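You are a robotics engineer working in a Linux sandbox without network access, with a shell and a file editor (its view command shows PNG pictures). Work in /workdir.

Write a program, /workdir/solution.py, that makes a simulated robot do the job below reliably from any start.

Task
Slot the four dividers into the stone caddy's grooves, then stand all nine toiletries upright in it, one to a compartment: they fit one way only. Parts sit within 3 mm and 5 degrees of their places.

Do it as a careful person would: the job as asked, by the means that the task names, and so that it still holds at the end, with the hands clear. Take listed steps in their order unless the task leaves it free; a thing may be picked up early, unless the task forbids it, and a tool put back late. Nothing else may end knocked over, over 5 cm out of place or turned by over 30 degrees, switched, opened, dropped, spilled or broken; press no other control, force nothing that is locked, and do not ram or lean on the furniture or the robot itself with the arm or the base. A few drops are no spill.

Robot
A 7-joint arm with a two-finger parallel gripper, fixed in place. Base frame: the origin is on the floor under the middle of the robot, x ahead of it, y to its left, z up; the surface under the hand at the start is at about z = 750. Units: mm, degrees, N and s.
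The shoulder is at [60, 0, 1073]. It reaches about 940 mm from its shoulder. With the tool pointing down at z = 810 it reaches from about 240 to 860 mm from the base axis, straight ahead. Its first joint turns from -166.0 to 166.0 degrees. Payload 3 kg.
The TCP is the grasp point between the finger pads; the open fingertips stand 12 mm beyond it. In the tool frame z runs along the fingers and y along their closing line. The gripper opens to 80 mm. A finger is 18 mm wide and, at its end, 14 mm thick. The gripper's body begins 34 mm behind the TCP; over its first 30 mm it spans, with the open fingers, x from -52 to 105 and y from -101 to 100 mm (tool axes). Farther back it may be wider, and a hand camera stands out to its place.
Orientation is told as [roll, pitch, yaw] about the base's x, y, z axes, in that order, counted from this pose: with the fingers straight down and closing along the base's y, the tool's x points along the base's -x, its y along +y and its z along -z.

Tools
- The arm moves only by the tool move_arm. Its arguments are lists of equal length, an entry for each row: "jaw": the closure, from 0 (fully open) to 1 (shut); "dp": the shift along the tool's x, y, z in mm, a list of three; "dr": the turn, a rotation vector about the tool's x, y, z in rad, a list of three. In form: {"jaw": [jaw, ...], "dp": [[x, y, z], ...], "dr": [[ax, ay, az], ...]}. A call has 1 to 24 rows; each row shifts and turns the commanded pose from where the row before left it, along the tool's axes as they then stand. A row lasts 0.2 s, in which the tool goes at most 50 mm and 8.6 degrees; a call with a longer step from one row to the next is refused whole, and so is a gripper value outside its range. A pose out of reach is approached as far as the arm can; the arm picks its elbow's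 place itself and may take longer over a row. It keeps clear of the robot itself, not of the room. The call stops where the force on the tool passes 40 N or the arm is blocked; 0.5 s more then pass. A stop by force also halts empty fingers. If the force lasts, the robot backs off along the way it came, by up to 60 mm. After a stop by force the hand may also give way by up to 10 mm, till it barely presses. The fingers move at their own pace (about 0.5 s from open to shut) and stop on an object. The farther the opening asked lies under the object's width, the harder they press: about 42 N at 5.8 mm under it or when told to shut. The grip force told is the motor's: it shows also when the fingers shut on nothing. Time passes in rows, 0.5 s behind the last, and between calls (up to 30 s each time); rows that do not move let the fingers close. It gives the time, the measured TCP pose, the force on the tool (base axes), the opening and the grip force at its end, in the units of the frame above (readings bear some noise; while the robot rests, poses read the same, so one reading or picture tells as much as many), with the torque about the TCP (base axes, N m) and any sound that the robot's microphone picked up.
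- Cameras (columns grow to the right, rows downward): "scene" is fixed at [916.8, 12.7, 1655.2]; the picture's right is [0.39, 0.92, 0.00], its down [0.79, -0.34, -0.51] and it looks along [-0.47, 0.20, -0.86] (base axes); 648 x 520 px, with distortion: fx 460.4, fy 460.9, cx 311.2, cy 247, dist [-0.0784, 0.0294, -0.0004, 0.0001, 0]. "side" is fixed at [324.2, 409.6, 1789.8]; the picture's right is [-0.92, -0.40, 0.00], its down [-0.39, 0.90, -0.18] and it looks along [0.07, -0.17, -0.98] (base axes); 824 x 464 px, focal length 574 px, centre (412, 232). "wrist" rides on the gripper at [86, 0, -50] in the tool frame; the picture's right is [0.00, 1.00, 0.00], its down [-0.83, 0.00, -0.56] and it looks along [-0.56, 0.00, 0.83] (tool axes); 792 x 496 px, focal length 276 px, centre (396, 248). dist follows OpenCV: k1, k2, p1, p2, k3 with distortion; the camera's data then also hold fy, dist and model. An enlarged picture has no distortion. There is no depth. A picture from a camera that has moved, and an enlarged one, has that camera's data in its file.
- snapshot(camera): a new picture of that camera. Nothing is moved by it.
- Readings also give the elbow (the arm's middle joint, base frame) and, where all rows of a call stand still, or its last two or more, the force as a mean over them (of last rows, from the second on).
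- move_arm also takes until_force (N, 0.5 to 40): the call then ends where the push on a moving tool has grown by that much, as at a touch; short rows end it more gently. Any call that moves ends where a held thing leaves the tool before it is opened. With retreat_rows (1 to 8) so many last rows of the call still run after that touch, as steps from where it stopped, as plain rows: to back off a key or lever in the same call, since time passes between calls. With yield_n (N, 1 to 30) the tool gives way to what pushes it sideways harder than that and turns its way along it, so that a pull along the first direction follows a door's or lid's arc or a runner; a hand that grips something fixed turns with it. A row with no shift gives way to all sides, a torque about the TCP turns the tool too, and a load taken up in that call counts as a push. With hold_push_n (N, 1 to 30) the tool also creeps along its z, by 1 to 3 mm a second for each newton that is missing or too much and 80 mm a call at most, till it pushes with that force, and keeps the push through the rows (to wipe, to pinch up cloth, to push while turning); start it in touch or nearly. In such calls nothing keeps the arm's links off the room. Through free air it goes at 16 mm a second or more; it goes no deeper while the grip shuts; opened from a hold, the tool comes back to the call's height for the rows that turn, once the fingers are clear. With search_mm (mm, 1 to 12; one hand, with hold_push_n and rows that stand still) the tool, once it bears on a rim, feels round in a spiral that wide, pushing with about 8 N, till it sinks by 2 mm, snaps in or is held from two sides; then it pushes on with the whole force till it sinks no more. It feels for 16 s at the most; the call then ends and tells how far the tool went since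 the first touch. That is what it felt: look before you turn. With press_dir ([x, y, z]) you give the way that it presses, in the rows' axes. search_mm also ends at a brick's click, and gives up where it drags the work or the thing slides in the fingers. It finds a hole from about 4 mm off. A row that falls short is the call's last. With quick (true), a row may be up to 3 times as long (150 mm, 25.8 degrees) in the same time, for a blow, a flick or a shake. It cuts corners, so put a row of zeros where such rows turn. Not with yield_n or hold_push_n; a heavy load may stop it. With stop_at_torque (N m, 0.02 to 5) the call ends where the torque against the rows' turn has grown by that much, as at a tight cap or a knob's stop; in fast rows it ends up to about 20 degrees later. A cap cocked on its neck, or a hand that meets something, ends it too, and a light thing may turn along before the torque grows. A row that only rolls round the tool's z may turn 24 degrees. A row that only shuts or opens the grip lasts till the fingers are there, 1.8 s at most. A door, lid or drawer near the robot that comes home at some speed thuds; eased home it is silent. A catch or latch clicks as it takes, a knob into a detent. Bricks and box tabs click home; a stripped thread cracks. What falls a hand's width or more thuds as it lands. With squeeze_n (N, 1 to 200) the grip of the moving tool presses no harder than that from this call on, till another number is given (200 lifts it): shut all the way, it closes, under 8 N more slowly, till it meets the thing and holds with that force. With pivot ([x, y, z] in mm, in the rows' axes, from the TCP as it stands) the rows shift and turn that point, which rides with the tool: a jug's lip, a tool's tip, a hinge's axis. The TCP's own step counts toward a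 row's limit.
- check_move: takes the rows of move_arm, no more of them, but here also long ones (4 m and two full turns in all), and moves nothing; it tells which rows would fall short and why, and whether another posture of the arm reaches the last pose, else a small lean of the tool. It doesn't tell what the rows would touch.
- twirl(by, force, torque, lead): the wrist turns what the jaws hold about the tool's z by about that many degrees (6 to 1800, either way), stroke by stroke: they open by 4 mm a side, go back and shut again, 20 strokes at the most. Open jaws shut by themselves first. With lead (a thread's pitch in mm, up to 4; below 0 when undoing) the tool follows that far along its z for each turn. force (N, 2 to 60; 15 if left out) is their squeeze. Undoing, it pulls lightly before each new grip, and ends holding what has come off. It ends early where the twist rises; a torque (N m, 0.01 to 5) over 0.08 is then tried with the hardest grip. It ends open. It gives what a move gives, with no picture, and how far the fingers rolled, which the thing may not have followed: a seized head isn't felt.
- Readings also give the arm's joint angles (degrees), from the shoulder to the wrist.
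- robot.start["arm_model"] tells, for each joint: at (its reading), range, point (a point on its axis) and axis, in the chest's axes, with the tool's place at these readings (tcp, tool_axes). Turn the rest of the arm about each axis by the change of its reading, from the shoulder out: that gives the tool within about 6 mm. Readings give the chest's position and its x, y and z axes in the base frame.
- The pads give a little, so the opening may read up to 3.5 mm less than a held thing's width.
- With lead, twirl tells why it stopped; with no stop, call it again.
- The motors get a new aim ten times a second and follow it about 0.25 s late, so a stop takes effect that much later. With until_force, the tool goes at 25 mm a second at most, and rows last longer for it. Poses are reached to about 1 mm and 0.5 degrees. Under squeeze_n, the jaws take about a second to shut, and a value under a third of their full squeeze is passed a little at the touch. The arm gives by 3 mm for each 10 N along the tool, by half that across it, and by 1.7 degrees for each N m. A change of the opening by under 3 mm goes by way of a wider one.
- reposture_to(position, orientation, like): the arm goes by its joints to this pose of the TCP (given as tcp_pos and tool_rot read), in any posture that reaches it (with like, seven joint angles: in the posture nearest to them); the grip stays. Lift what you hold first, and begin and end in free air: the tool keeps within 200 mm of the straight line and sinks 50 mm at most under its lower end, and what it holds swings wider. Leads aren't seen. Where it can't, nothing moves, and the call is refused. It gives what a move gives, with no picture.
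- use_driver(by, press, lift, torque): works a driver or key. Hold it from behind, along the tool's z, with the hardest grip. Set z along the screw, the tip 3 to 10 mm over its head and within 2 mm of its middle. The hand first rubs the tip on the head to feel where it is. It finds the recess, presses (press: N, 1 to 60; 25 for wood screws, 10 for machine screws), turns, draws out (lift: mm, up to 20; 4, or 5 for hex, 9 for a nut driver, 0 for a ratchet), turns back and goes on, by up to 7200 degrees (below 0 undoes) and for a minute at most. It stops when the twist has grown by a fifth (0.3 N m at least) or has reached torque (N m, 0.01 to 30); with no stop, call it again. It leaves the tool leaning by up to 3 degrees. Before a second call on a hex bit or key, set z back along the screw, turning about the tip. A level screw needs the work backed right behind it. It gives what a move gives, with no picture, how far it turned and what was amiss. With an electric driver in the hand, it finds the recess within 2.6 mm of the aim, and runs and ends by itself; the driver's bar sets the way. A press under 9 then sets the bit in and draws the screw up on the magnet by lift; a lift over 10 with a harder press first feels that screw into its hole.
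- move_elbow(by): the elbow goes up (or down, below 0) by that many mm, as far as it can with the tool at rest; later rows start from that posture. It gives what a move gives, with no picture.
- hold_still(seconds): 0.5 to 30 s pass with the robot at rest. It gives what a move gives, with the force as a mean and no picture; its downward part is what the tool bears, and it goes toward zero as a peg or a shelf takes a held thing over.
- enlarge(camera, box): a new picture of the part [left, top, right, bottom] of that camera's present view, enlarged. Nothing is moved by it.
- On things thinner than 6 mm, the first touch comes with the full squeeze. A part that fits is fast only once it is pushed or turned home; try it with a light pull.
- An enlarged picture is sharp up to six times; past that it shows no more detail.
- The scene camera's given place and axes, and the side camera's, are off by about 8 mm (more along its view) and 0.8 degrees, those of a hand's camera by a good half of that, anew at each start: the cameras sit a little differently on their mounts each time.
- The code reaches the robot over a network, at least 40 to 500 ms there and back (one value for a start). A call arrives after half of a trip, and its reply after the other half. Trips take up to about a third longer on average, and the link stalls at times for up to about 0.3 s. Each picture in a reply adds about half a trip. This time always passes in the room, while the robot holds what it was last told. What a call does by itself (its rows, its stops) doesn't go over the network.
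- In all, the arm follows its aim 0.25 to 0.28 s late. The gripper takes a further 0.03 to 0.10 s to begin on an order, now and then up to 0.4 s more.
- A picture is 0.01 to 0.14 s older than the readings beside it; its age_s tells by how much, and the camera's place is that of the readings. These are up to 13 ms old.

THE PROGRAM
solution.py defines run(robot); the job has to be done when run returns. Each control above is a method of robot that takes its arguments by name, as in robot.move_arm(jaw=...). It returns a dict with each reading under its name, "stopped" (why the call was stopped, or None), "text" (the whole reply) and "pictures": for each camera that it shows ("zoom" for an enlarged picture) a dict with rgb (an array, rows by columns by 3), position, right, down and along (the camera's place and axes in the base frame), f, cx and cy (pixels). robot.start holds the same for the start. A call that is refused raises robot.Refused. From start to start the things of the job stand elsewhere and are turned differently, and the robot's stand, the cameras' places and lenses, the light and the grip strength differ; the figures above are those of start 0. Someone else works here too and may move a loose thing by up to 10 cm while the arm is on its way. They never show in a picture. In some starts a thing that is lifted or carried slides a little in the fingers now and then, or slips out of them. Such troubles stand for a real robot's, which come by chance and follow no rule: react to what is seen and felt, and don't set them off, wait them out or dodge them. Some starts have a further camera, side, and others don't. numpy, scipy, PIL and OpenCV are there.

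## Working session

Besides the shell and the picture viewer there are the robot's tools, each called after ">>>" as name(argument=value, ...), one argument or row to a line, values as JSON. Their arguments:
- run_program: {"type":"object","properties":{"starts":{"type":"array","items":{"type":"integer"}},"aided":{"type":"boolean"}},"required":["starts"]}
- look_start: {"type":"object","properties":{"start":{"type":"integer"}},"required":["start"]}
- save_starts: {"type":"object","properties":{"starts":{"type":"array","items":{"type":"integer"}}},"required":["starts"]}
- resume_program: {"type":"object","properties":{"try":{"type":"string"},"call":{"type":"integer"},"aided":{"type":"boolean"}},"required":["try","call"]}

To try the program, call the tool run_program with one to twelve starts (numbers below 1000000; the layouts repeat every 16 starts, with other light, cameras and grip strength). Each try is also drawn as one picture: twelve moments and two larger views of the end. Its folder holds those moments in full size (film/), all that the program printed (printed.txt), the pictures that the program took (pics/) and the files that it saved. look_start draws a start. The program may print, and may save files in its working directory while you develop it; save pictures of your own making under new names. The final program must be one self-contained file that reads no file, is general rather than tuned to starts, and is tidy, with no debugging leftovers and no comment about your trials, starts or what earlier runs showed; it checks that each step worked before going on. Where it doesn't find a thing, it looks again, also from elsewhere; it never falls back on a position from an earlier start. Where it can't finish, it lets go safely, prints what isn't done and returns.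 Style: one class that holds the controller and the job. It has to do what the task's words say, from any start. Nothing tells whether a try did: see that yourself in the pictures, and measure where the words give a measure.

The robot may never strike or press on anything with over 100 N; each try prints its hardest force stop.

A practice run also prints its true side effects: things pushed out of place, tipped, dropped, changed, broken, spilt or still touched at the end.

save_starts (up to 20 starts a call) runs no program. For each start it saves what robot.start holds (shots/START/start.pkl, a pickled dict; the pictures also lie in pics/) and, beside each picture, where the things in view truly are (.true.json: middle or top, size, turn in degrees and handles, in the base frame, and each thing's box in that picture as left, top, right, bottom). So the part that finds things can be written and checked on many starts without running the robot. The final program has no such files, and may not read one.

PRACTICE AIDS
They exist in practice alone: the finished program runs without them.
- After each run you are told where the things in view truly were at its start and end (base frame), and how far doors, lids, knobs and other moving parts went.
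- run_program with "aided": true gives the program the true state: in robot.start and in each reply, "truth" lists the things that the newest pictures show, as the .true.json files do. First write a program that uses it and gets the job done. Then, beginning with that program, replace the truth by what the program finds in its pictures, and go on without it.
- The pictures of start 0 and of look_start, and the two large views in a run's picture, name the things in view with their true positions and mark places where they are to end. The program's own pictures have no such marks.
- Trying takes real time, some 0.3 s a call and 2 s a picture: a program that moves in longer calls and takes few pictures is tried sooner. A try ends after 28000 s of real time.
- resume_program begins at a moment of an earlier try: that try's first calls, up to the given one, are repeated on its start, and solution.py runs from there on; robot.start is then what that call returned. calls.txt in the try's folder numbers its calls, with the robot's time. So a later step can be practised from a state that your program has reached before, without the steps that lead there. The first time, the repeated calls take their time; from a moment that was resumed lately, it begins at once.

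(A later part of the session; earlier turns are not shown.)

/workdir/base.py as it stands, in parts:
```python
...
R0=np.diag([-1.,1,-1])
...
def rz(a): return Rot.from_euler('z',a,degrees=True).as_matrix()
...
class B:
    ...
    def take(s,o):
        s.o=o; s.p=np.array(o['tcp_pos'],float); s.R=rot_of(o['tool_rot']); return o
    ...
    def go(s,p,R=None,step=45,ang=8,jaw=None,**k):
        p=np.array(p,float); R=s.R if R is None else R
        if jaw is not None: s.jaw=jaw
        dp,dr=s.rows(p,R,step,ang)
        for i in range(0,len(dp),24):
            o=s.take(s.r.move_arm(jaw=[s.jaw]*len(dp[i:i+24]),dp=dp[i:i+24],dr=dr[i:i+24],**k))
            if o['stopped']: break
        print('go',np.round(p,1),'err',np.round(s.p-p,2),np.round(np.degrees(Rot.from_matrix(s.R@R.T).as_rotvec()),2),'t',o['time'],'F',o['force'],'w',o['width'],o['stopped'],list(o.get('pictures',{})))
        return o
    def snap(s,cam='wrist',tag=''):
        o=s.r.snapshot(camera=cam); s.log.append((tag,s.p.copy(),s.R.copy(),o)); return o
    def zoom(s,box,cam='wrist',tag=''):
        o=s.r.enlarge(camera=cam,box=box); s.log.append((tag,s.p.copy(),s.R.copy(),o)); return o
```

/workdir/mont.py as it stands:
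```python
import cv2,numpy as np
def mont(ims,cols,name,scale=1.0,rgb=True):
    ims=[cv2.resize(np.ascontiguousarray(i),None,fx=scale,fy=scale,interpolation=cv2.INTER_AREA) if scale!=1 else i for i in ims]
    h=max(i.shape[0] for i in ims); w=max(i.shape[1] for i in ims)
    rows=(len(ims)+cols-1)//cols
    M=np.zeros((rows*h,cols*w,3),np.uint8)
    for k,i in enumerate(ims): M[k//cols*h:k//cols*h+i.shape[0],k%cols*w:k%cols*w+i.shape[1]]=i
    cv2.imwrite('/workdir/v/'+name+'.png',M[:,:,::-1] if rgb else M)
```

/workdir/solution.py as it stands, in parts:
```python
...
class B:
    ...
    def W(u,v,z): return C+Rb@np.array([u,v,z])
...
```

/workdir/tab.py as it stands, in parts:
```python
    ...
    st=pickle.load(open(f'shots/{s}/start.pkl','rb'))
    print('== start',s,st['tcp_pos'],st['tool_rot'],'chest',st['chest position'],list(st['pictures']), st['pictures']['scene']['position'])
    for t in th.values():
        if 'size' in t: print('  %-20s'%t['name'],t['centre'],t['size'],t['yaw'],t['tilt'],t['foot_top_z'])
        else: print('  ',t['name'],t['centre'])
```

View /workdir/v/items.png

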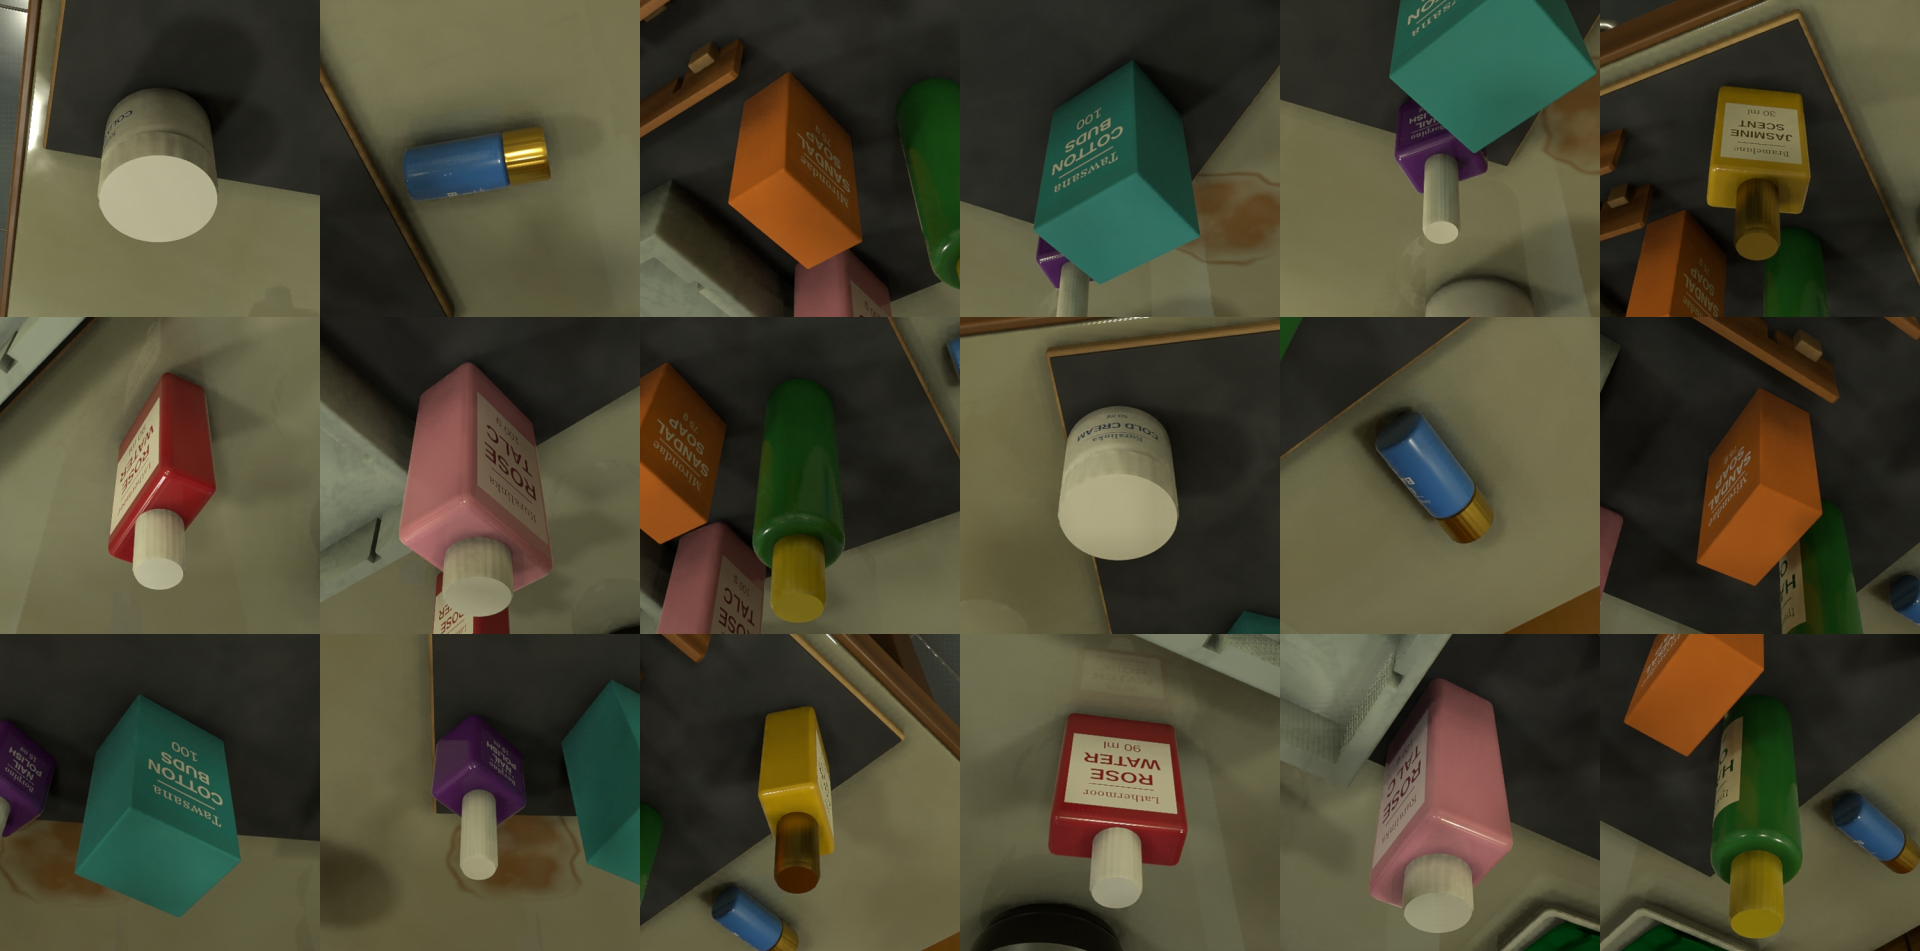

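View /workdir/v/survey.png

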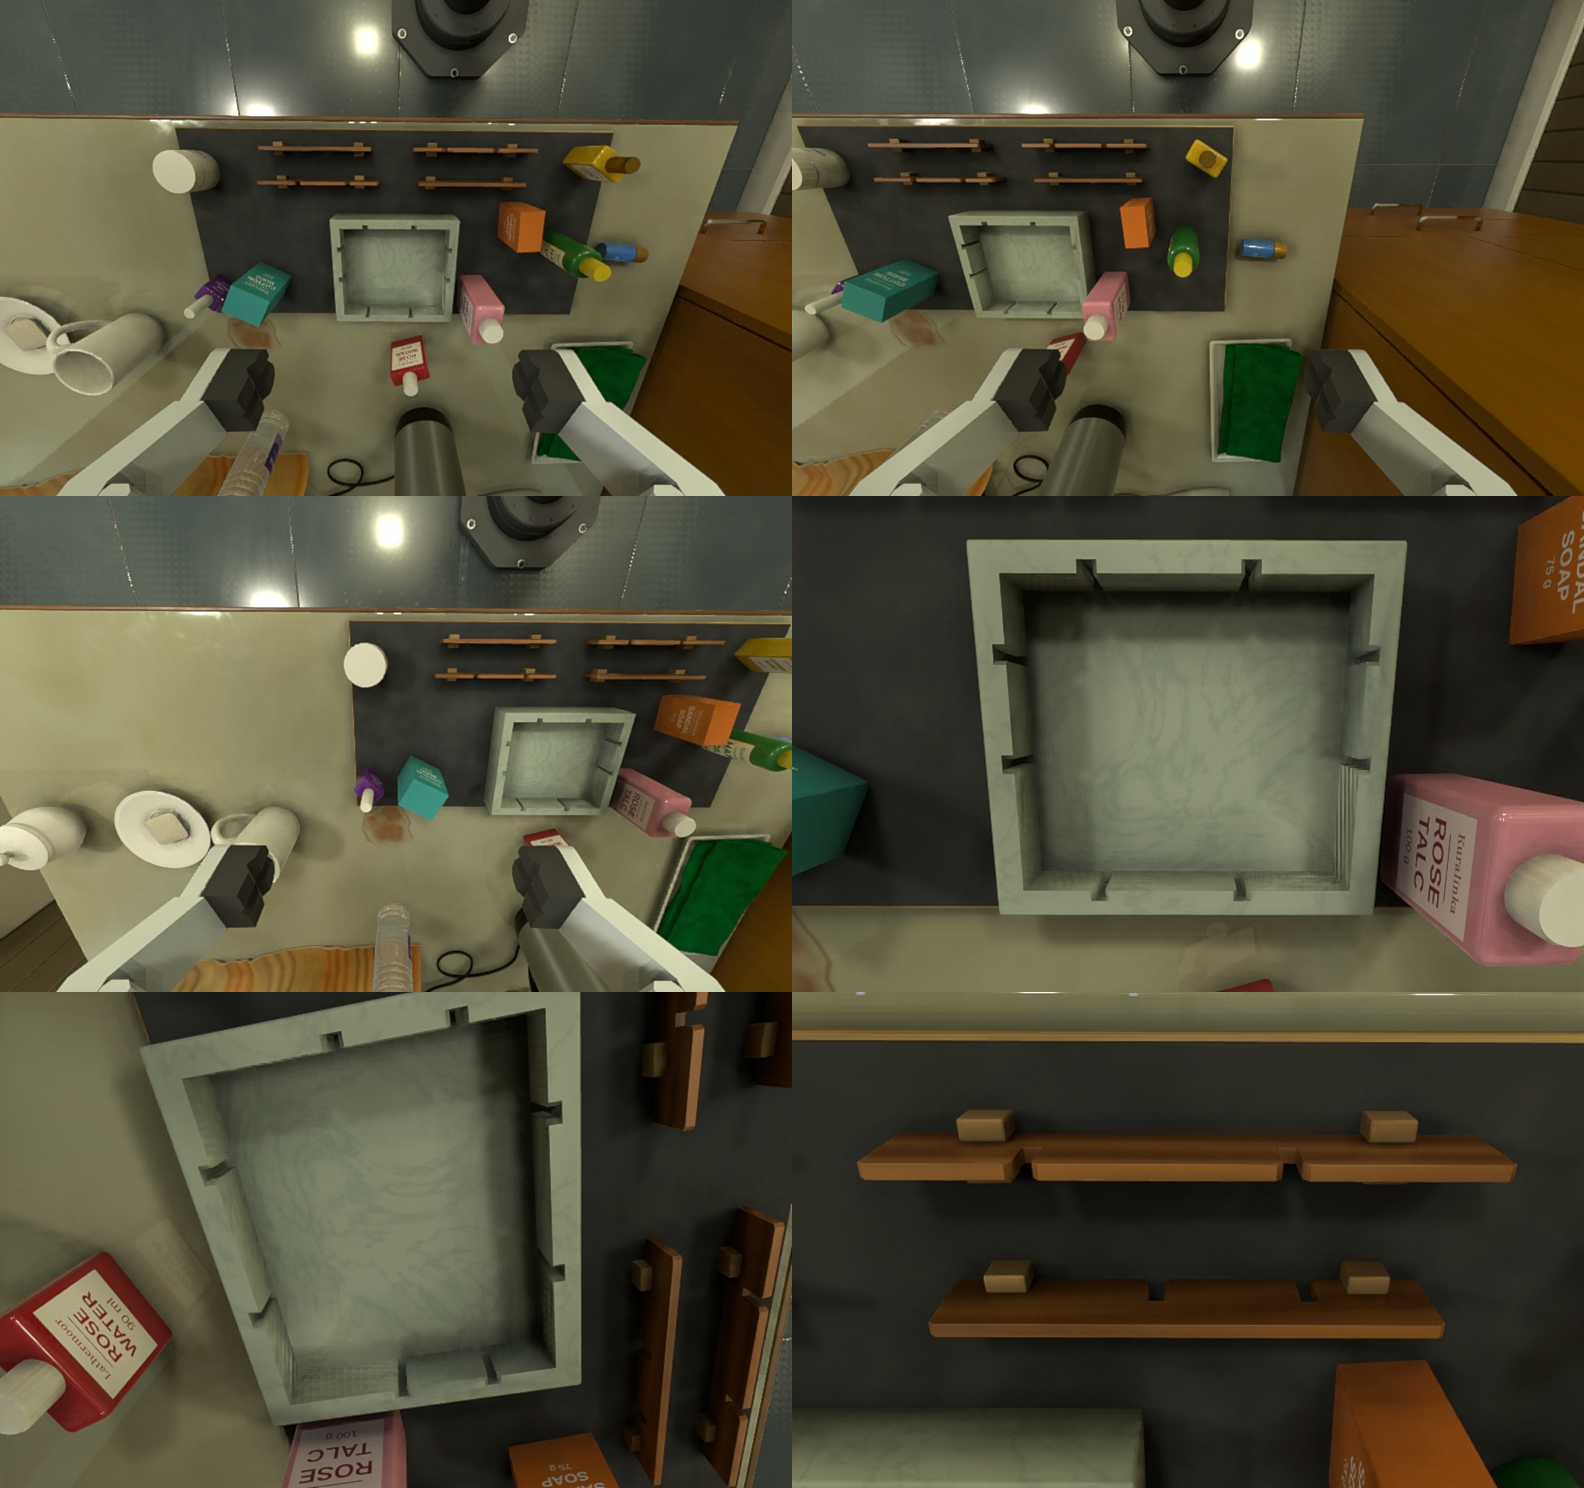

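```bash
cd /workdir
cat > vis0.py <<'E'
import numpy as np, cv2, pickle
from scipy.spatial.transform import Rotation as Rot
from base import rz,rx,ry
class View:
    def __init__(s,pic):
        s.rgb=pic['rgb']; s.f=pic['f']; s.c=np.array([pic['cx'],pic['cy']])
        s.R0=Rot.from_matrix(np.array([pic['right'],pic['down'],pic['along']]).T).as_matrix(); s.p0=np.array(pic['position'],float)
        s.img=cv2.GaussianBlur(s.rgb.astype(np.float32),(0,0),0.8); s.mount(np.zeros(6))
    def mount(s,m,e=np.zeros(6)):
        m=m+e
        s.R=s.R0@Rot.from_rotvec(np.radians(m[3:])).as_matrix(); s.p=s.p0+s.R0@m[:3]
    def proj(s,X):
        q=(X-s.p)@s.R
        return q[...,:2]/q[...,2:]*s.f+s.c-0.5
def edges(v,X,T,reach):
    x=v.proj(X); t=v.proj(X+T*0.5)-x; t/=np.linalg.norm(t,axis=1,keepdims=True)+1e-9; n=np.c_[t[:,1],-t[:,0]]
    k=np.arange(-reach-1,reach+2)
    g=(x[:,None,None]+k[None,:,None,None]*n[:,None,None]+np.array([-2,-1,0,1,2])[None,None,:,None]*t[:,None,None]).astype(np.float32)
    P=cv2.remap(v.img,g[...,0].reshape(len(x),-1),g[...,1].reshape(len(x),-1),cv2.INTER_LINEAR,borderMode=cv2.BORDER_REPLICATE).reshape(len(x),len(k),5,3).mean(2)
    G=np.linalg.norm(P[:,2:]-P[:,:-2],axis=2)
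    S=G*np.exp(-0.5*(k[1:-1]/reach)**2)
    j=S[:,1:-1].argmax(1)+1; i=np.arange(len(x))
    a,b,c=G[i,j-1],G[i,j],G[i,j+1]
    d=k[1:-1][j]+np.clip(0.5*(a-c)/np.minimum(a-2*b+c,-1e-6),-1,1)
    h,w=v.img.shape[:2]
    ok=(b>4)&(b>=a)&(b>=c)&(x[:,0]>3)&(x[:,1]>3)&(x[:,0]<w-4)&(x[:,1]<h-4)
    return ok,x+d[:,None]*n,n
def gn(fun,x,prior,x0,scale,its=3):
    for _ in range(its):
        r=fun(x); J=np.array([(fun(x+e*1e-3)-r)/1e-3 for e in np.eye(len(x))]).T
        w=1/(1+(r/scale)**2)**2
        H=J.T@(J*w[:,None])+np.diag(1/prior**2)
        x=x-np.linalg.solve(H,J.T@(w*r)+(x-x0)/prior**2)
    return x,fun(x),H
def caddy_edges(outer,g=3.8,a=73,b=65,dep=5):
    S=[]
    def wall(P,cuts,L,half):
        ends=[-L]+[c+s*g for c in cuts for s in(-1,1)]+[L]
        for i in range(0,len(ends),2): S.append((P(ends[i],half),P(ends[i+1],half)))
        for c in cuts:
            S.append((P(c-g,half+dep),P(c+g,half+dep)))
            for s in(-1,1): S.append((P(c+s*g,half),P(c+s*g,half+dep)))
    for s in(-1,1):
        wall(lambda t,d:(t,s*d,40),[-25,39],a,b); wall(lambda t,d:(s*d,t,40),[-35,9],b,a)
        if outer: S+= [((-84,s*76.7,40),(84,s*76.7,40)),((s*84.7,-76,40),(s*84.7,76,40))]
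    X=[];T=[]
    for p,q in S:
        p=np.array(p,float);q=np.array(q,float);L=np.linalg.norm(q-p);n=max(2,int(L/2.5))
        for t in np.linspace(1.5,L-1.5,n): X.append(p+(q-p)*t/L);T.append((q-p)/L)
    return np.array(X),np.array(T)
def load(s):
    T,C,by,L=pickle.load(open(f'/workdir/runs/005_start{s}/log.pkl','rb'))
    return T,C,by,[(l[0],View(list(l[3]['pictures'].values())[0])) for l in L]
def calib(V,C,by,free=False,verbose=False):
    x=np.r_[np.zeros(6),C,by,0,0,0,0,0,np.zeros(6*len(V))]; x0=x.copy()
    for it,(reach,sc) in enumerate([(25,12),(25,8),(16,5),(10,3),(6,1.5),(4,1),(3,.6),(3,.5)]):
        M=[]
        for k,v in enumerate(V):
            v.mount(x[:6],x[15+6*k:21+6*k]); X,T=caddy_edges(it<4); R=rz(x[9])
            ok,m,n=edges(v,X@R.T+x[6:9],T@R.T,reach); M.append((ok,m[ok],n[ok]))
        def fun(x):
            X,_=caddy_edges(it<4) if not free else (X0+D@x[10:14],0)
            Xw=X@rz(x[9]).T+x[6:9]; r=[]
            for k,(v,(ok,m,n)) in enumerate(zip(V,M)):
                v.mount(x[:6],x[15+6*k:21+6*k]); r.append((((v.proj(Xw[ok])-v.c)*(1+x[14]/100)+v.c-m)*n).sum(1))
            return np.concatenate(r)
        X0=caddy_edges(it<4)[0]
        D=np.stack([(caddy_edges(it<4,**{k:b+.01})[0]-X0)/.01 for k,b in dict(g=3.8,a=73,b=65,dep=5).items()],-1) if it>=4 and all(caddy_edges(False,**{k:b+.01})[0].shape==X0.shape for k,b in dict(g=3.8,a=73,b=65,dep=5).items()) else np.zeros(X0.shape+(4,))
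        pr=np.r_[[6]*3,[.6]*3,[30]*3,5,[1 if free else 1e-4]*4,1e-4,np.tile([.15,.15,.15,.02,.02,.02],len(V))]
        x,r,H=gn(fun,x,pr,x0,sc,2)
    if verbose:
        np.set_printoptions(precision=2,suppress=True,linewidth=150)
        print('mount',x[:6],'caddy err',x[6:10]-x0[6:10],'shape',x[10:15],'med',np.median(abs(r)),len(r)); print(' sd',np.sqrt(np.diag(np.linalg.inv(H)))[:10]); print(x[15:].reshape(-1,6))
    return x
if __name__=='__main__':
    import mont
    out={}
    for s in (0,6,9):
        T,C,by,L=load(s); V=[v for t,v in L if t=='caddy']
        x=calib(V,C,by,True,True); out[s]=x
    pickle.dump(out,open('calib.pkl','wb'))
E
python3 vis0.py
```

```text
mount [-0.27 -5.25 -0.13 -0.15  0.17  0.18] caddy err [-0.48  0.43 -0.68  0.23] shape [ 0.09 -0.04 -0.04 -0.03 -0.  ] med 0.0820441744256527 1169
 sd [0.44 0.37 0.54 0.05 0.14 0.24 0.1  0.1  0.54 0.27]
[[-0.12  0.02 -0.02 -0.   -0.01 -0.  ]
 [ 0.01  0.01  0.04 -0.    0.   -0.  ]
 [ 0.02  0.04 -0.12 -0.    0.    0.  ]
 [ 0.03 -0.02  0.07  0.    0.    0.  ]
 [ 0.05 -0.05  0.03  0.    0.01 -0.  ]]
mount [-2.91 -3.74 -3.26  0.23 -0.12  0.11] caddy err [-0.24  0.35 -0.54  0.08] shape [ 0.04 -0.09 -0.08 -0.04 -0.  ] med 0.09088930204589338 1135
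 sd [0.42 0.38 0.54 0.05 0.13 0.23 0.1  0.1  0.54 0.26]
[[-0.04  0.   -0.01  0.   -0.    0.  ]
 [ 0.01  0.07 -0.01 -0.01  0.   -0.  ]
 [ 0.03 -0.04  0.04  0.   -0.    0.  ]
 [ 0.02  0.06 -0.04 -0.    0.   -0.  ]
 [-0.01 -0.09  0.02  0.01 -0.   -0.  ]]
mount [-0.23  0.12  9.98  0.37  0.31 -0.27] caddy err [-0.49 -0.06 -1.44  0.03] shape [ 0.05 -0.01 -0.01 -0.03  0.  ] med 0.16262942626126056 1149
 sd [0.38 0.37 0.54 0.05 0.13 0.25 0.1  0.1  0.53 0.27]
[[-0.31  0.08 -0.13 -0.   -0.03  0.  ]
 [-0.04 -0.1   0.01  0.01 -0.01  0.  ]
 [-0.02 -0.07  0.05  0.   -0.01  0.01]
 [ 0.15  0.06 -0.02 -0.    0.01 -0.01]
 [ 0.22  0.03  0.08 -0.    0.02 -0.01]]
```

```bash
cd /workdir
cat > shapefit.py <<'E'
from vis0 import *
import mont
from scipy.optimize import least_squares
np.set_printoptions(precision=2,suppress=True,linewidth=170)
# kind,sx,sy,z0,z1,r
SH={'cold cream jar':[['c',50,50,0,32,3],['c',51,51,32,50,0]],
'lip balm':[['c',25,25,0,44,2],['c',23,23,44,64,0]],
'soap carton':[['b',29,51,0,70,0]],'cotton bud box':[['b',43,51,0,80,0]],
'nail polish':[['b',29,37,0,42,3],['c',14,14,42,80,0]],
'scent bottle':[['b',43,25,0,62,3],['c',18,18,62,90,0]],
'rose water bottle':[['b',57,25,0,76,3],['c',20,20,76,102,0]],
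'talc tin':[['b',57,37,0,98,4],['c',26,26,98,114,0]],
'hair oil bottle':[['c',37,37,0,96,5],['c',20,20,96,120,0]]}
A=np.linspace(0,2*np.pi,48,endpoint=False)
def unit(k): 
    xy=np.c_[np.cos(A),np.sin(A)] if k=='c' else np.array([[1,1],[1,-1],[-1,-1],[-1,1.]])
    return np.vstack([np.c_[xy,-np.ones(len(xy))],np.c_[xy,np.ones(len(xy))]])
def place(U,p):
    k,sx,sy,z0,z1,r=p
    return U*[sx/2-r,sy/2-r,(z1-z0)/2-r]+[0,0,(z0+z1)/2]
def contour(p,R,t,v):
    U=unit(p[0]); W=place(U,p)@R.T+t; x=v.proj(W)
    h=cv2.convexHull(x.astype(np.float32),returnPoints=False)[:,0]; g=np.roll(h,-1)
    L=np.linalg.norm(x[g]-x[h],axis=1); cum=np.r_[0,np.cumsum(L)]; s=np.arange(2,cum[-1],5.)
    i=np.searchsorted(cum,s)-1; f=((s-cum[i])/L[i])[:,None]
    u=U[h[i]]*(1-f)+U[g[i]]*f; T=W[g[i]]-W[h[i]]; T/=np.linalg.norm(T,axis=1,keepdims=True)
    X=place(u,p)@R.T+t; N=np.cross(T,X-v.p); N/=np.linalg.norm(N,axis=1,keepdims=True); N*=np.sign(((X-W.mean(0))*N).sum(1))[:,None]
    return u,N,T,v.proj(X+N*p[5])
cal=pickle.load(open('calib.pkl','rb'))
D={s:load(s) for s in cal}
ims=[]
for name,parts in SH.items():
    obs=[]
    for s,(T,C,by,L) in D.items():
        t=[t for t in T if t['name']==name][0]
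        if t['tilt']: continue
        V=[v for tag,v in L if tag==name]
        for v in V: v.mount(cal[s][:6])
        obs.append((np.r_[t['centre'][:2],t['foot_top_z'][0],t['yaw']]+np.r_[cal[s][6:9]-C,0],V))
    def shape(x):
        P=[list(p) for p in parts]
        P[0][1]+=x[0];P[0][2]+=x[0] if P[0][0]=='c' else x[1];P[0][4]+=x[2];P[0][5]+=x[3]
        if len(P)>1: P[1][1]+=x[4];P[1][2]+=x[4];P[1][3]+=x[5];P[1][4]+=x[6];P[1][5]+=x[7]
        return P
    x=np.r_[np.zeros(8),np.concatenate([o[0] for o in obs])];x0=x.copy()
    for reach,sc in [(14,6),(12,4),(8,3),(6,2),(4,1),(3,.7),(3,.5)]:
        M=[];P=shape(x)
        for k,(_,V) in enumerate(obs):
            q=x[8+4*k:12+4*k];R=rz(q[3])
            for v in V:
                cs=[contour(p,R,q[:3],v) for p in P]
                for j,(u,N,T,px) in enumerate(cs):
                    ok,m,n=edges(v,place(u,P[j])@R.T+q[:3]+N*P[j][5],T,reach)
                    if len(P)>1:
                        H=cv2.convexHull(cs[1-j][3].astype(np.float32)); d=np.array([cv2.pointPolygonTest(H,tuple(map(float,a)),True) for a in px])
                        ok&=(d<-2) if j==0 else ((d<-2)|(name[:3] not in('col','lip')))
                    M.append((k,v,j,u[ok],N[ok],m[ok],n[ok]))
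        def fun(x):
            P=shape(x);r=[]
            for k,v,j,u,N,m,n in M:
                q=x[8+4*k:12+4*k]; r.append(((v.proj(place(u,P[j])@rz(q[3]).T+q[:3]+N*P[j][5])-m)*n).sum(1))
            return np.concatenate(r)
        x,r,H=gn(fun,x,np.r_[[1,1,5,2,3,5,1,1],np.tile([2,2,.5,2],len(obs))],x0,sc,2)
    print(name,[[round(float(a),2) for a in p[1:]] for p in shape(x)],'med',round(np.median(abs(r)),2),(x-x0)[8:])
    v=obs[0][1][1];im=v.rgb.copy();q=x[8:12]
    for p in shape(x):
        for a in contour(p,rz(q[3]),q[:3],v)[3]: cv2.circle(im,tuple(np.round(a).astype(int)),1,(0,255,255),-1)
    ims.append(im[:,196:596])
mont.mont(ims,5,'fit',0.8)
E
python3 shapefit.py
```

```text
cold cream jar [[51.2, 51.2, 0.0, 31.8, 2.11], [50.76, 50.76, 31.99, 50.38, 2.29]] med 0.21 [-0.2   0.17  0.11  0.15 -0.54  0.27 -0.11 -0.4   0.29  0.57  0.04 -1.1 ]
lip balm [[25.07, 25.07, 0.0, 44.0, 2.53], [24.89, 24.89, 44.0, 63.78, 1.27]] med 0.24 [-0.37  0.18 -0.12 -0.    0.09  0.41  0.09  0.05]
soap carton [[28.91, 50.81, 0.0, 69.73, 0.42]] med 0.21 [ 0.05 -0.03  0.09  0.6   0.22 -0.24 -0.02 -0.08  0.87  0.26 -0.12 -0.53]
cotton bud box [[43.19, 51.16, 0.0, 80.07, 1.56]] med 0.22 [ 0.04  0.59  0.21 -0.26  0.24 -0.23  0.25 -0.06  0.2   0.01  0.44  0.37]
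nail polish [[29.12, 37.0, 0.0, 41.7, 4.53], [15.01, 15.01, 41.2, 79.44, 0.94]] med 0.27 [-0.03 -0.22  0.16  0.13  0.09 -0.36  0.26 -0.66  0.63  1.   -0.02  0.14]
scent bottle [[43.13, 25.4, 0.0, 62.29, 3.58], [18.01, 18.01, 61.23, 89.87, 1.36]] med 0.19 [-0.56 -0.41 -0.18  0.51  0.94  0.45 -0.18 -0.23]
rose water bottle [[56.82, 24.9, 0.0, 77.93, 4.53], [20.05, 20.05, 76.84, 102.08, 1.74]] med 0.29 [ 0.23 -0.15 -0.26  0.41  0.37 -0.63 -0.34 -0.28  1.07  0.33 -0.29  0.33]
talc tin [[57.44, 37.1, 0.0, 97.88, 5.55], [26.01, 26.01, 96.86, 113.9, 1.66]] med 0.29 [-0.68  0.27  0.36  1.01 -0.16  0.61  0.18  0.31  0.25 -0.2   0.59  0.1 ]
hair oil bottle [[36.76, 36.76, 0.0, 94.92, 2.42], [20.05, 20.05, 95.55, 120.22, 1.32]] med 0.44 [-0.46  0.    0.04  0.6  -0.16  0.32 -0.49 -0.51  0.2   0.11  0.19 -0.74]
```

View /workdir/v/fit.png

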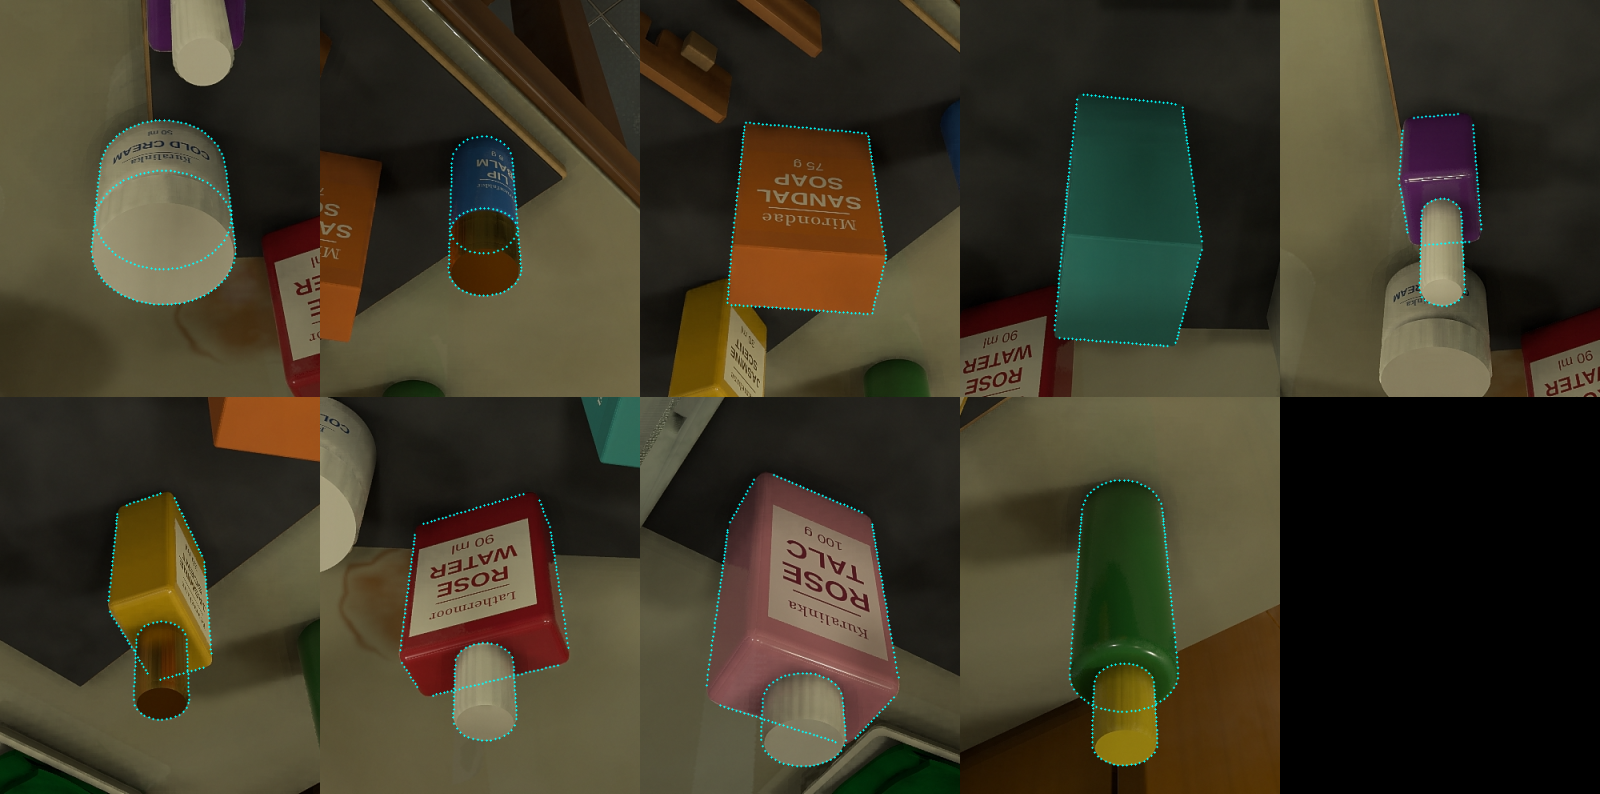

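```bash
cd /workdir
cat base.py > solution.py; cat >> solution.py <<'E'
def run(robot):
    import sys; sys.stdout=open('out.txt','w')
    b=B(robot)
    T=robot.start['truth']
    d=[t for t in T if t['name']=='long divider' and t['yaw'] in (-45,0)][0]
    by=d['yaw']; Rb=rz(by); c=np.round((Rb.T@np.array(d['centre'])+[100,164,0])/5)*5; c[2]=759; C=Rb@c
    def W(u,v,z): return C+Rb@np.array([u,v,z])
    def go2(p,R=None,**k): b.go(p,R,**k); return b.go(p,R,**k)
    def turn(p,yaw0,yaw1):
        p0=b.p.copy()
        for f in (.5,1): b.go(p0+(p-p0)*f,rz(by+yaw0+(yaw1-yaw0)*f)@R0)
        b.go(p,rz(by+yaw1)@R0)
    def grip(w): 
        b.jaw=1-w/80; o=b.take(robot.move_arm(jaw=[b.jaw],dp=[[0,0,0]],dr=[[0,0,0]])); print('grip',o['width'],o['grip_force'],o['force'])
    def tr(n,o): print('   truth',[(t['centre'],t['yaw'],t['tilt']) for t in o['truth'] if t['name']==n])
    yaw=90; b.go(W(0,-100,200),rz(by+90)@R0)
    for name,(u,v),y0,(U,V),y1 in [('long divider',(-100,-164),180,(0,9),180),('long divider',(100,-122),180,(0,-35),0),('short divider',(-113,-122),0,(39,-13),90),('short divider',(113,-164),180,(-25,-13),90)]:
        turn(W(u,v,170),yaw,y0); grip(20); go2(W(u,v,55)); b.snap(tag='pre')
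        b.go(W(u,v,26),until_force=8,step=10); grip(0); b.snap(tag='grasped')
        b.go(W(u,v,170)); turn(W(U,V,170),y0,y1); yaw=y1; go2(W(U,V,75)); tr(name,b.snap(tag='hover')); b.zoom([296,60,496,400],tag='hoverz')
        o=b.go(W(U,V,28),until_force=10,step=5); print(o['text']); tr(name,b.snap(tag='seated')); grip(12); b.go(W(U,V,170)); tr(name,b.snap(tag='after'))
    for name,(U,V),h,w,y1,off in [('cold cream jar',(7,38),45,51,90,None),('lip balm',(57,-51),58,25,90,None),('soap carton',(57,38),66,29,90,90),('nail polish',(57,-13),70,15,90,90),('rose water bottle',(7,-51),93,20,90,90)]:
        t=[t for t in T if t['name']==name][0]; P=np.r_[t['centre'][:2],t['foot_top_z'][0]]
        y0=90 if off is None else (t['yaw']-by+off)%180
        turn(P+[0,0,250],yaw,y0); grip(w+16); go2(P+[0,0,h+45]); b.snap(tag='pre'); b.go(P+[0,0,h],until_force=8,step=10); grip(0); b.snap(tag='grasped')
        b.go(P+[0,0,250]); print(robot.hold_still(seconds=1)['force']); turn(W(U,V,250),y0,y1); yaw=y1; go2(W(U,V,h+48)); tr(name,b.snap(tag='hover'))
        o=b.go(W(U,V,h+2),until_force=8,step=5); print('   z',b.p[2]-759-h); tr(name,b.snap(tag='seated')); grip(w+6); b.go(W(U,V,200)); tr(name,b.snap(tag='after'))
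    # is the caddy loose?
    grip(0); turn(W(-30,-105,150),yaw,90); go2(W(-30,-105,37)); o=b.go(W(-30,-78,37),until_force=25,step=3); tr('stone caddy',b.snap()); b.go(W(-30,-105,37)); b.go(W(-30,-105,200)); tr('stone caddy',b.snap())
    pickle.dump((T,C,by,b.log),open('log.pkl','wb')); sys.stdout.flush()
E
```

```text
(no output)
```

>>> run_program(
  starts=[0],
  aided=true,
)

```text
start 0: the program ran to its end; ended at 300 s after 219 calls; force stops 1, the hardest at 40 N; side effects: none; picture: runs/006_start0/film.png
truly, at the start (base frame, mm): long divider middle [382.0, 227.0, 774.0], turned -45.0 degrees; short divider middle [524.0, 86.0, 774.0], turned 135.0 degrees; long divider middle [554.0, 115.0, 774.0], turned 135.0 degrees; short divider middle [412.0, 257.0, 774.0], turned -45.0 degrees; cold cream jar middle [797.0, 97.0, 784.0], turned -45.0 degrees; lip balm middle [268.0, 333.0, 791.0], turned -24.0 degrees; soap carton middle [337.0, 346.0, 794.0], turned 79.0 degrees; cotton bud box middle [661.0, 132.0, 799.0], turned 130.0 degrees; nail polish middle [722.0, 41.0, 799.0], turned 134.0 degrees; scent bottle middle [382.0, 439.0, 804.0], turned 110.0 degrees; rose water bottle middle [772.0, 173.0, 810.0], turned -22.0 degrees; talc tin middle [495.0, 410.0, 816.0], turned -40.0 degrees; hair oil bottle middle [297.0, 516.0, 810.0], turned 166.0 degrees; right wardrobe door middle [108.0, 802.0, 1231.0], turned to 0.0 degrees (shut 0.0, open 86.0)
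truly, at the end (base frame, mm): long divider middle [575.0, 278.0, 784.0], turned -45.0 degrees; short divider middle [552.0, 291.0, 817.0], turned 44.0 degrees; long divider middle [544.0, 248.0, 799.0], turned -46.0 degrees; short divider middle [597.0, 245.0, 796.0], turned 45.0 degrees; cold cream jar middle [600.0, 295.0, 794.0], turned -43.0 degrees; lip balm middle [571.0, 197.0, 801.0], turned -23.0 degrees; soap carton middle [638.0, 259.0, 804.0], turned 135.0 degrees; cotton bud box middle [661.0, 132.0, 799.0], turned 130.0 degrees; nail polish middle [614.0, 226.0, 828.0], turned 135.0 degrees; scent bottle middle [381.0, 438.0, 804.0], turned 110.0 degrees; rose water bottle middle [539.0, 232.0, 820.0], turned -45.0 degrees; talc tin middle [494.0, 410.0, 816.0], turned -40.0 degrees; hair oil bottle middle [297.0, 516.0, 810.0], turned 166.0 degrees; black work board middle [534.0, 237.0, 760.0], turned -45.0 degrees; stone caddy middle [569.0, 272.0, 779.0], turned -45.0 degrees
truly, parts that move: right wardrobe door turns from 0 (shut) to 86 (open) degrees: 0 at the start, 0 to 0 on the way, 0 at the end; cutlery drawer slides from 0 (shut) to 310 (open) mm: 0 at the start, 0 to 0 on the way, 0 at the end
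```

```bash
cd /workdir; grep -E "truth|grip |   z|^\[|^force|touch|stop|left|N\b" runs/006_start0/out.txt | sed 's/\.0\b//g' | cut -c1-230 | head -90; python3 - <<'E'
import pickle
from mont import *
T,C,by,L=pickle.load(open('runs/006_start0/log.pkl','rb'))
g=lambda l:list(l[3]['pictures'].values())[0]['rgb']
print([l[0] for l in L])
mont([g(L[i]) for i in (0,2,3,4,14,15)]+[g(l) for l in L[24:] if l[0]=='hover']+[g(L[24])],3,'hand',0.8)
E
```

```text
grip 20 0 [0, -0.1, 0.3]
grip 3.3 42.1 [0.4, -1, -0.2]
   truth [([575, 280, 824], -45, 0), ([554, 115, 774], 135, 0)]
go [575.6 278.6 787. ] err [ 0.72  0.3  33.7 ] [ 0.07 -0.21 -0.2 ] t 31.1 F [1.9, -4.2, 0.4] w 3.3 stopped in row 5: the force on the tool changed by as much as was asked; the commanded pose now lies on the row's line, as far alon
force: [1.9, -4.2, 0.4]
stopped in row 5: the force on the tool changed by as much as was asked; the commanded pose now lies on the row's line, as far along as the tool got
   truth [([576, 280, 811], -45, 1), ([554, 115, 774], 135, 0)]
grip 12.4 0 [0, -1, -0.5]
   truth [([575, 279, 784], -45, 0), ([554, 116, 774], 135, 0)]
grip 20.1 0 [0.9, -0.3, 0.9]
grip 3.2 42.3 [-0.1, 0.3, 0.7]
   truth [([575, 279, 784], -45, 0), ([544, 248, 822], -45, 0)]
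go [544.5 247.5 787. ] err [-0.37  1.91 26.4 ] [0.43 0.42 0.  ] t 63 F [-0.1, -3, 1.7] w 3.3 stopped in row 7: the force on the tool changed by as much as was asked; the commanded pose now lies on the row's line, as far along as t
force: [-0.1, -3, 1.7]
stopped in row 7: the force on the tool changed by as much as was asked; the commanded pose now lies on the row's line, as far along as the tool got
   truth [([575, 279, 784], -45, 0), ([544, 249, 801], -45, 10)]
grip 12.2 0 [-0.2, 0.1, -0.8]
   truth [([575, 279, 784], -45, 0), ([544, 249, 799], -45, 11)]
grip 20.4 0.1 [-1.9, 1, 0.3]
grip 3.3 42.2 [1.6, 2.4, -0.3]
   truth [([524, 85, 774], 135, 180), ([598, 246, 824], 45, 179)]
go [587.6 235.5 787. ] err [ 1.69  0.63 36.6 ] [ 0.07  0.07 -0.  ] t 91.5 F [-0.3, 0.5, 1] w 3.3 stopped in row 5: the force on the tool changed by as much as was asked; the commanded pose now lies on the row's line, as far along 
force: [-0.3, 0.5, 1]
stopped in row 5: the force on the tool changed by as much as was asked; the commanded pose now lies on the row's line, as far along as the tool got
   truth [([524, 85, 774], 135, 180), ([599, 246, 813], 45, 179)]
grip 12.2 0 [-0.7, 0.6, 0]
   truth [([524, 85, 774], 135, 180), ([597, 245, 799], 45, 176)]
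grip 20.6 0 [0.2, -0.1, 0.1]
grip 3.1 41.5 [0.9, 0.8, 0.2]
   truth [([551, 291, 821], 45, 180), ([597, 245, 797], 45, 177)]
go [542.4 280.7 787. ] err [-0.95  0.98 44.8 ] [0.14 0.   0.  ] t 120.7 F [-0.7, 1.3, 1.1] w 3.1 stopped in row 3: the force on the tool changed by as much as was asked; the commanded pose now lies on the row's line, as far along 
force: [-0.7, 1.3, 1.1]
stopped in row 3: the force on the tool changed by as much as was asked; the commanded pose now lies on the row's line, as far along as the tool got
   truth [([550, 290, 818], 45, 177), ([597, 244, 796], 45, 177)]
grip 12.1 0.1 [-0.2, 0.2, 0.6]
   truth [([550, 290, 817], 45, 176), ([597, 244, 796], 45, 177)]
grip 67.2 0 [-0.5, 0.7, 0.3]
grip 50.2 41.8 [0.4, 0.5, 0.5]
[0, 0.4, 0.2]
   truth [([601, 294, 830], -44, 0)]
go [601.  294.2 806. ] err [ 2.66 -0.16 30.5 ] [ 0.07  0.21 -0.3 ] t 154.1 F [0.3, 0.1, 2.2] w 50.2 stopped in row 6: the force on the tool changed by as much as was asked; the commanded pose now lies on the row's line, as far alo
   z 32.5
   truth [([603, 294, 816], -45, 1)]
grip 57 0.2 [0, 2.2, 1.5]
   truth [([600, 295, 794], -43, 0)]
grip 41.2 0.1 [0.2, 0.2, -0.8]
grip 23.9 42.4 [0.6, 0.2, 0.9]
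[0.1, 0.7, -0.7]
   truth [([572, 196, 837], -23, 1)]
go [573.5 195.9 819. ] err [-1.06  1.53  9.7 ] [0. 0. 0.] t 187.9 F [-0.5, 0.5, 1.7] w 23.9 stopped in row 10: the force on the tool changed by as much as was asked; the commanded pose now lies on the row's line, as far along as t
   z 11.700000000000045
   truth [([571, 196, 801], -23, 1)]
grip 30.7 0 [-0.4, 0.1, -1]
   truth [([570, 197, 801], -23, 0)]
grip 45 0.2 [0.4, 0, -0.8]
grip 28.6 42.2 [-0.3, -0.7, -0.3]
[0.2, 0.2, -0.2]
   truth [([635, 258, 840], 135, 0)]
go [636.4 258.8 827. ] err [ 1.4 -0.1  9.9] [ 0.   0.  -0.1] t 220.4 F [-1.1, -0.8, 2.2] w 28.6 stopped in row 10: the force on the tool changed by as much as was asked; the commanded pose now lies on the row's line, as far along 
   z 11.899999999999977
   truth [([637, 258, 804], 135, 0)]
grip 35.5 0.1 [0.5, 0.5, 0.1]
   truth [([637, 258, 804], 135, 0)]
grip 30.5 0 [0.5, 0.8, 0.5]
grip 14.2 42 [0.6, 0.7, 0.3]
[-0.3, -1.2, -1.5]
   truth [([597, 220, 848], 135, 0)]
go [600.3 222.7 831. ] err [-0.43 -0.14 42.5 ] [ 0.07 -0.07  0.  ] t 250.2 F [-0.5, -0.3, 1.4] w 14.2 stopped in row 3: the force on the tool changed by as much as was asked; the commanded pose now lies on the row's line, as far a
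   z 44.5
   truth [([597, 220, 845], 135, 0)]
grip 21.3 0.1 [-0.6, 0.2, 0.1]
   truth [([613, 226, 828], 135, 37)]
grip 36.5 0.1 [-0.1, 0.1, 0.4]
grip 19.7 41.8 [-0.2, 0.4, 0.2]
[0.5, 0.6, -0.9]
   truth [([535, 230, 859], -45, 0)]
go [538.1 231.2 854. ] err [-0.71  0.08  7.2 ] [ 0.21 -0.07 -0.1 ] t 282.1 F [-0.4, 0.4, 1.8] w 19.7 stopped in row 10: the force on the tool changed by as much as was asked; the commanded pose now lies on the row's line, as far a
   z 9.200000000000045
   truth [([536, 231, 820], -45, 1)]
grip 25.4 0 [-0.2, 0.2, 0.8]
   truth [([536, 231, 820], -45, 0)]
grip 0.3 32.2 [1.1, 0.5, 0.3]
go [473.8 219.2 796. ] err [-1.36 -1.1   6.4 ] [ 0.    0.14 -0.  ] t 292.6 F [0.3, -0.3, 2.2] w 0.3 stopped in row 3: the force on the tool passed its limit at 40 N (the readings are from after the stop); the commanded pose is now
go [492.9 238.3 796. ] err [-7.65 -9.59  6.3 ] [ 0.84 -1.56 -0.11] t 296 F [0.7, -1.2, -0.1] w 0.3 stopped in row 8: the force on the tool changed by as much as was asked; the commanded pose now lies on the row's line, as far alon
   truth [([569, 272, 779], -45, 0)]
   truth [([569, 272, 779], -45, 0)]
['pre', 'grasped', 'hover', 'hoverz', 'seated', 'after', 'pre', 'grasped', 'hover', 'hoverz', 'seated', 'after', 'pre', 'grasped', 'hover', 'hoverz', 'seated', 'after', 'pre', 'grasped', 'hover', 'hoverz', 'seated', 'after', 'pre', 'grasped', 'hover', 'seated', 'after', 'pre', 'grasped', 'hover', 'seated', 'after', 'pre', 'grasped', 'hover', 'seated', 'after', 'pre', 'grasped', 'hover', 'seated', 'after', 'pre', 'grasped', 'hover', 'seated', 'after', '', '']
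```

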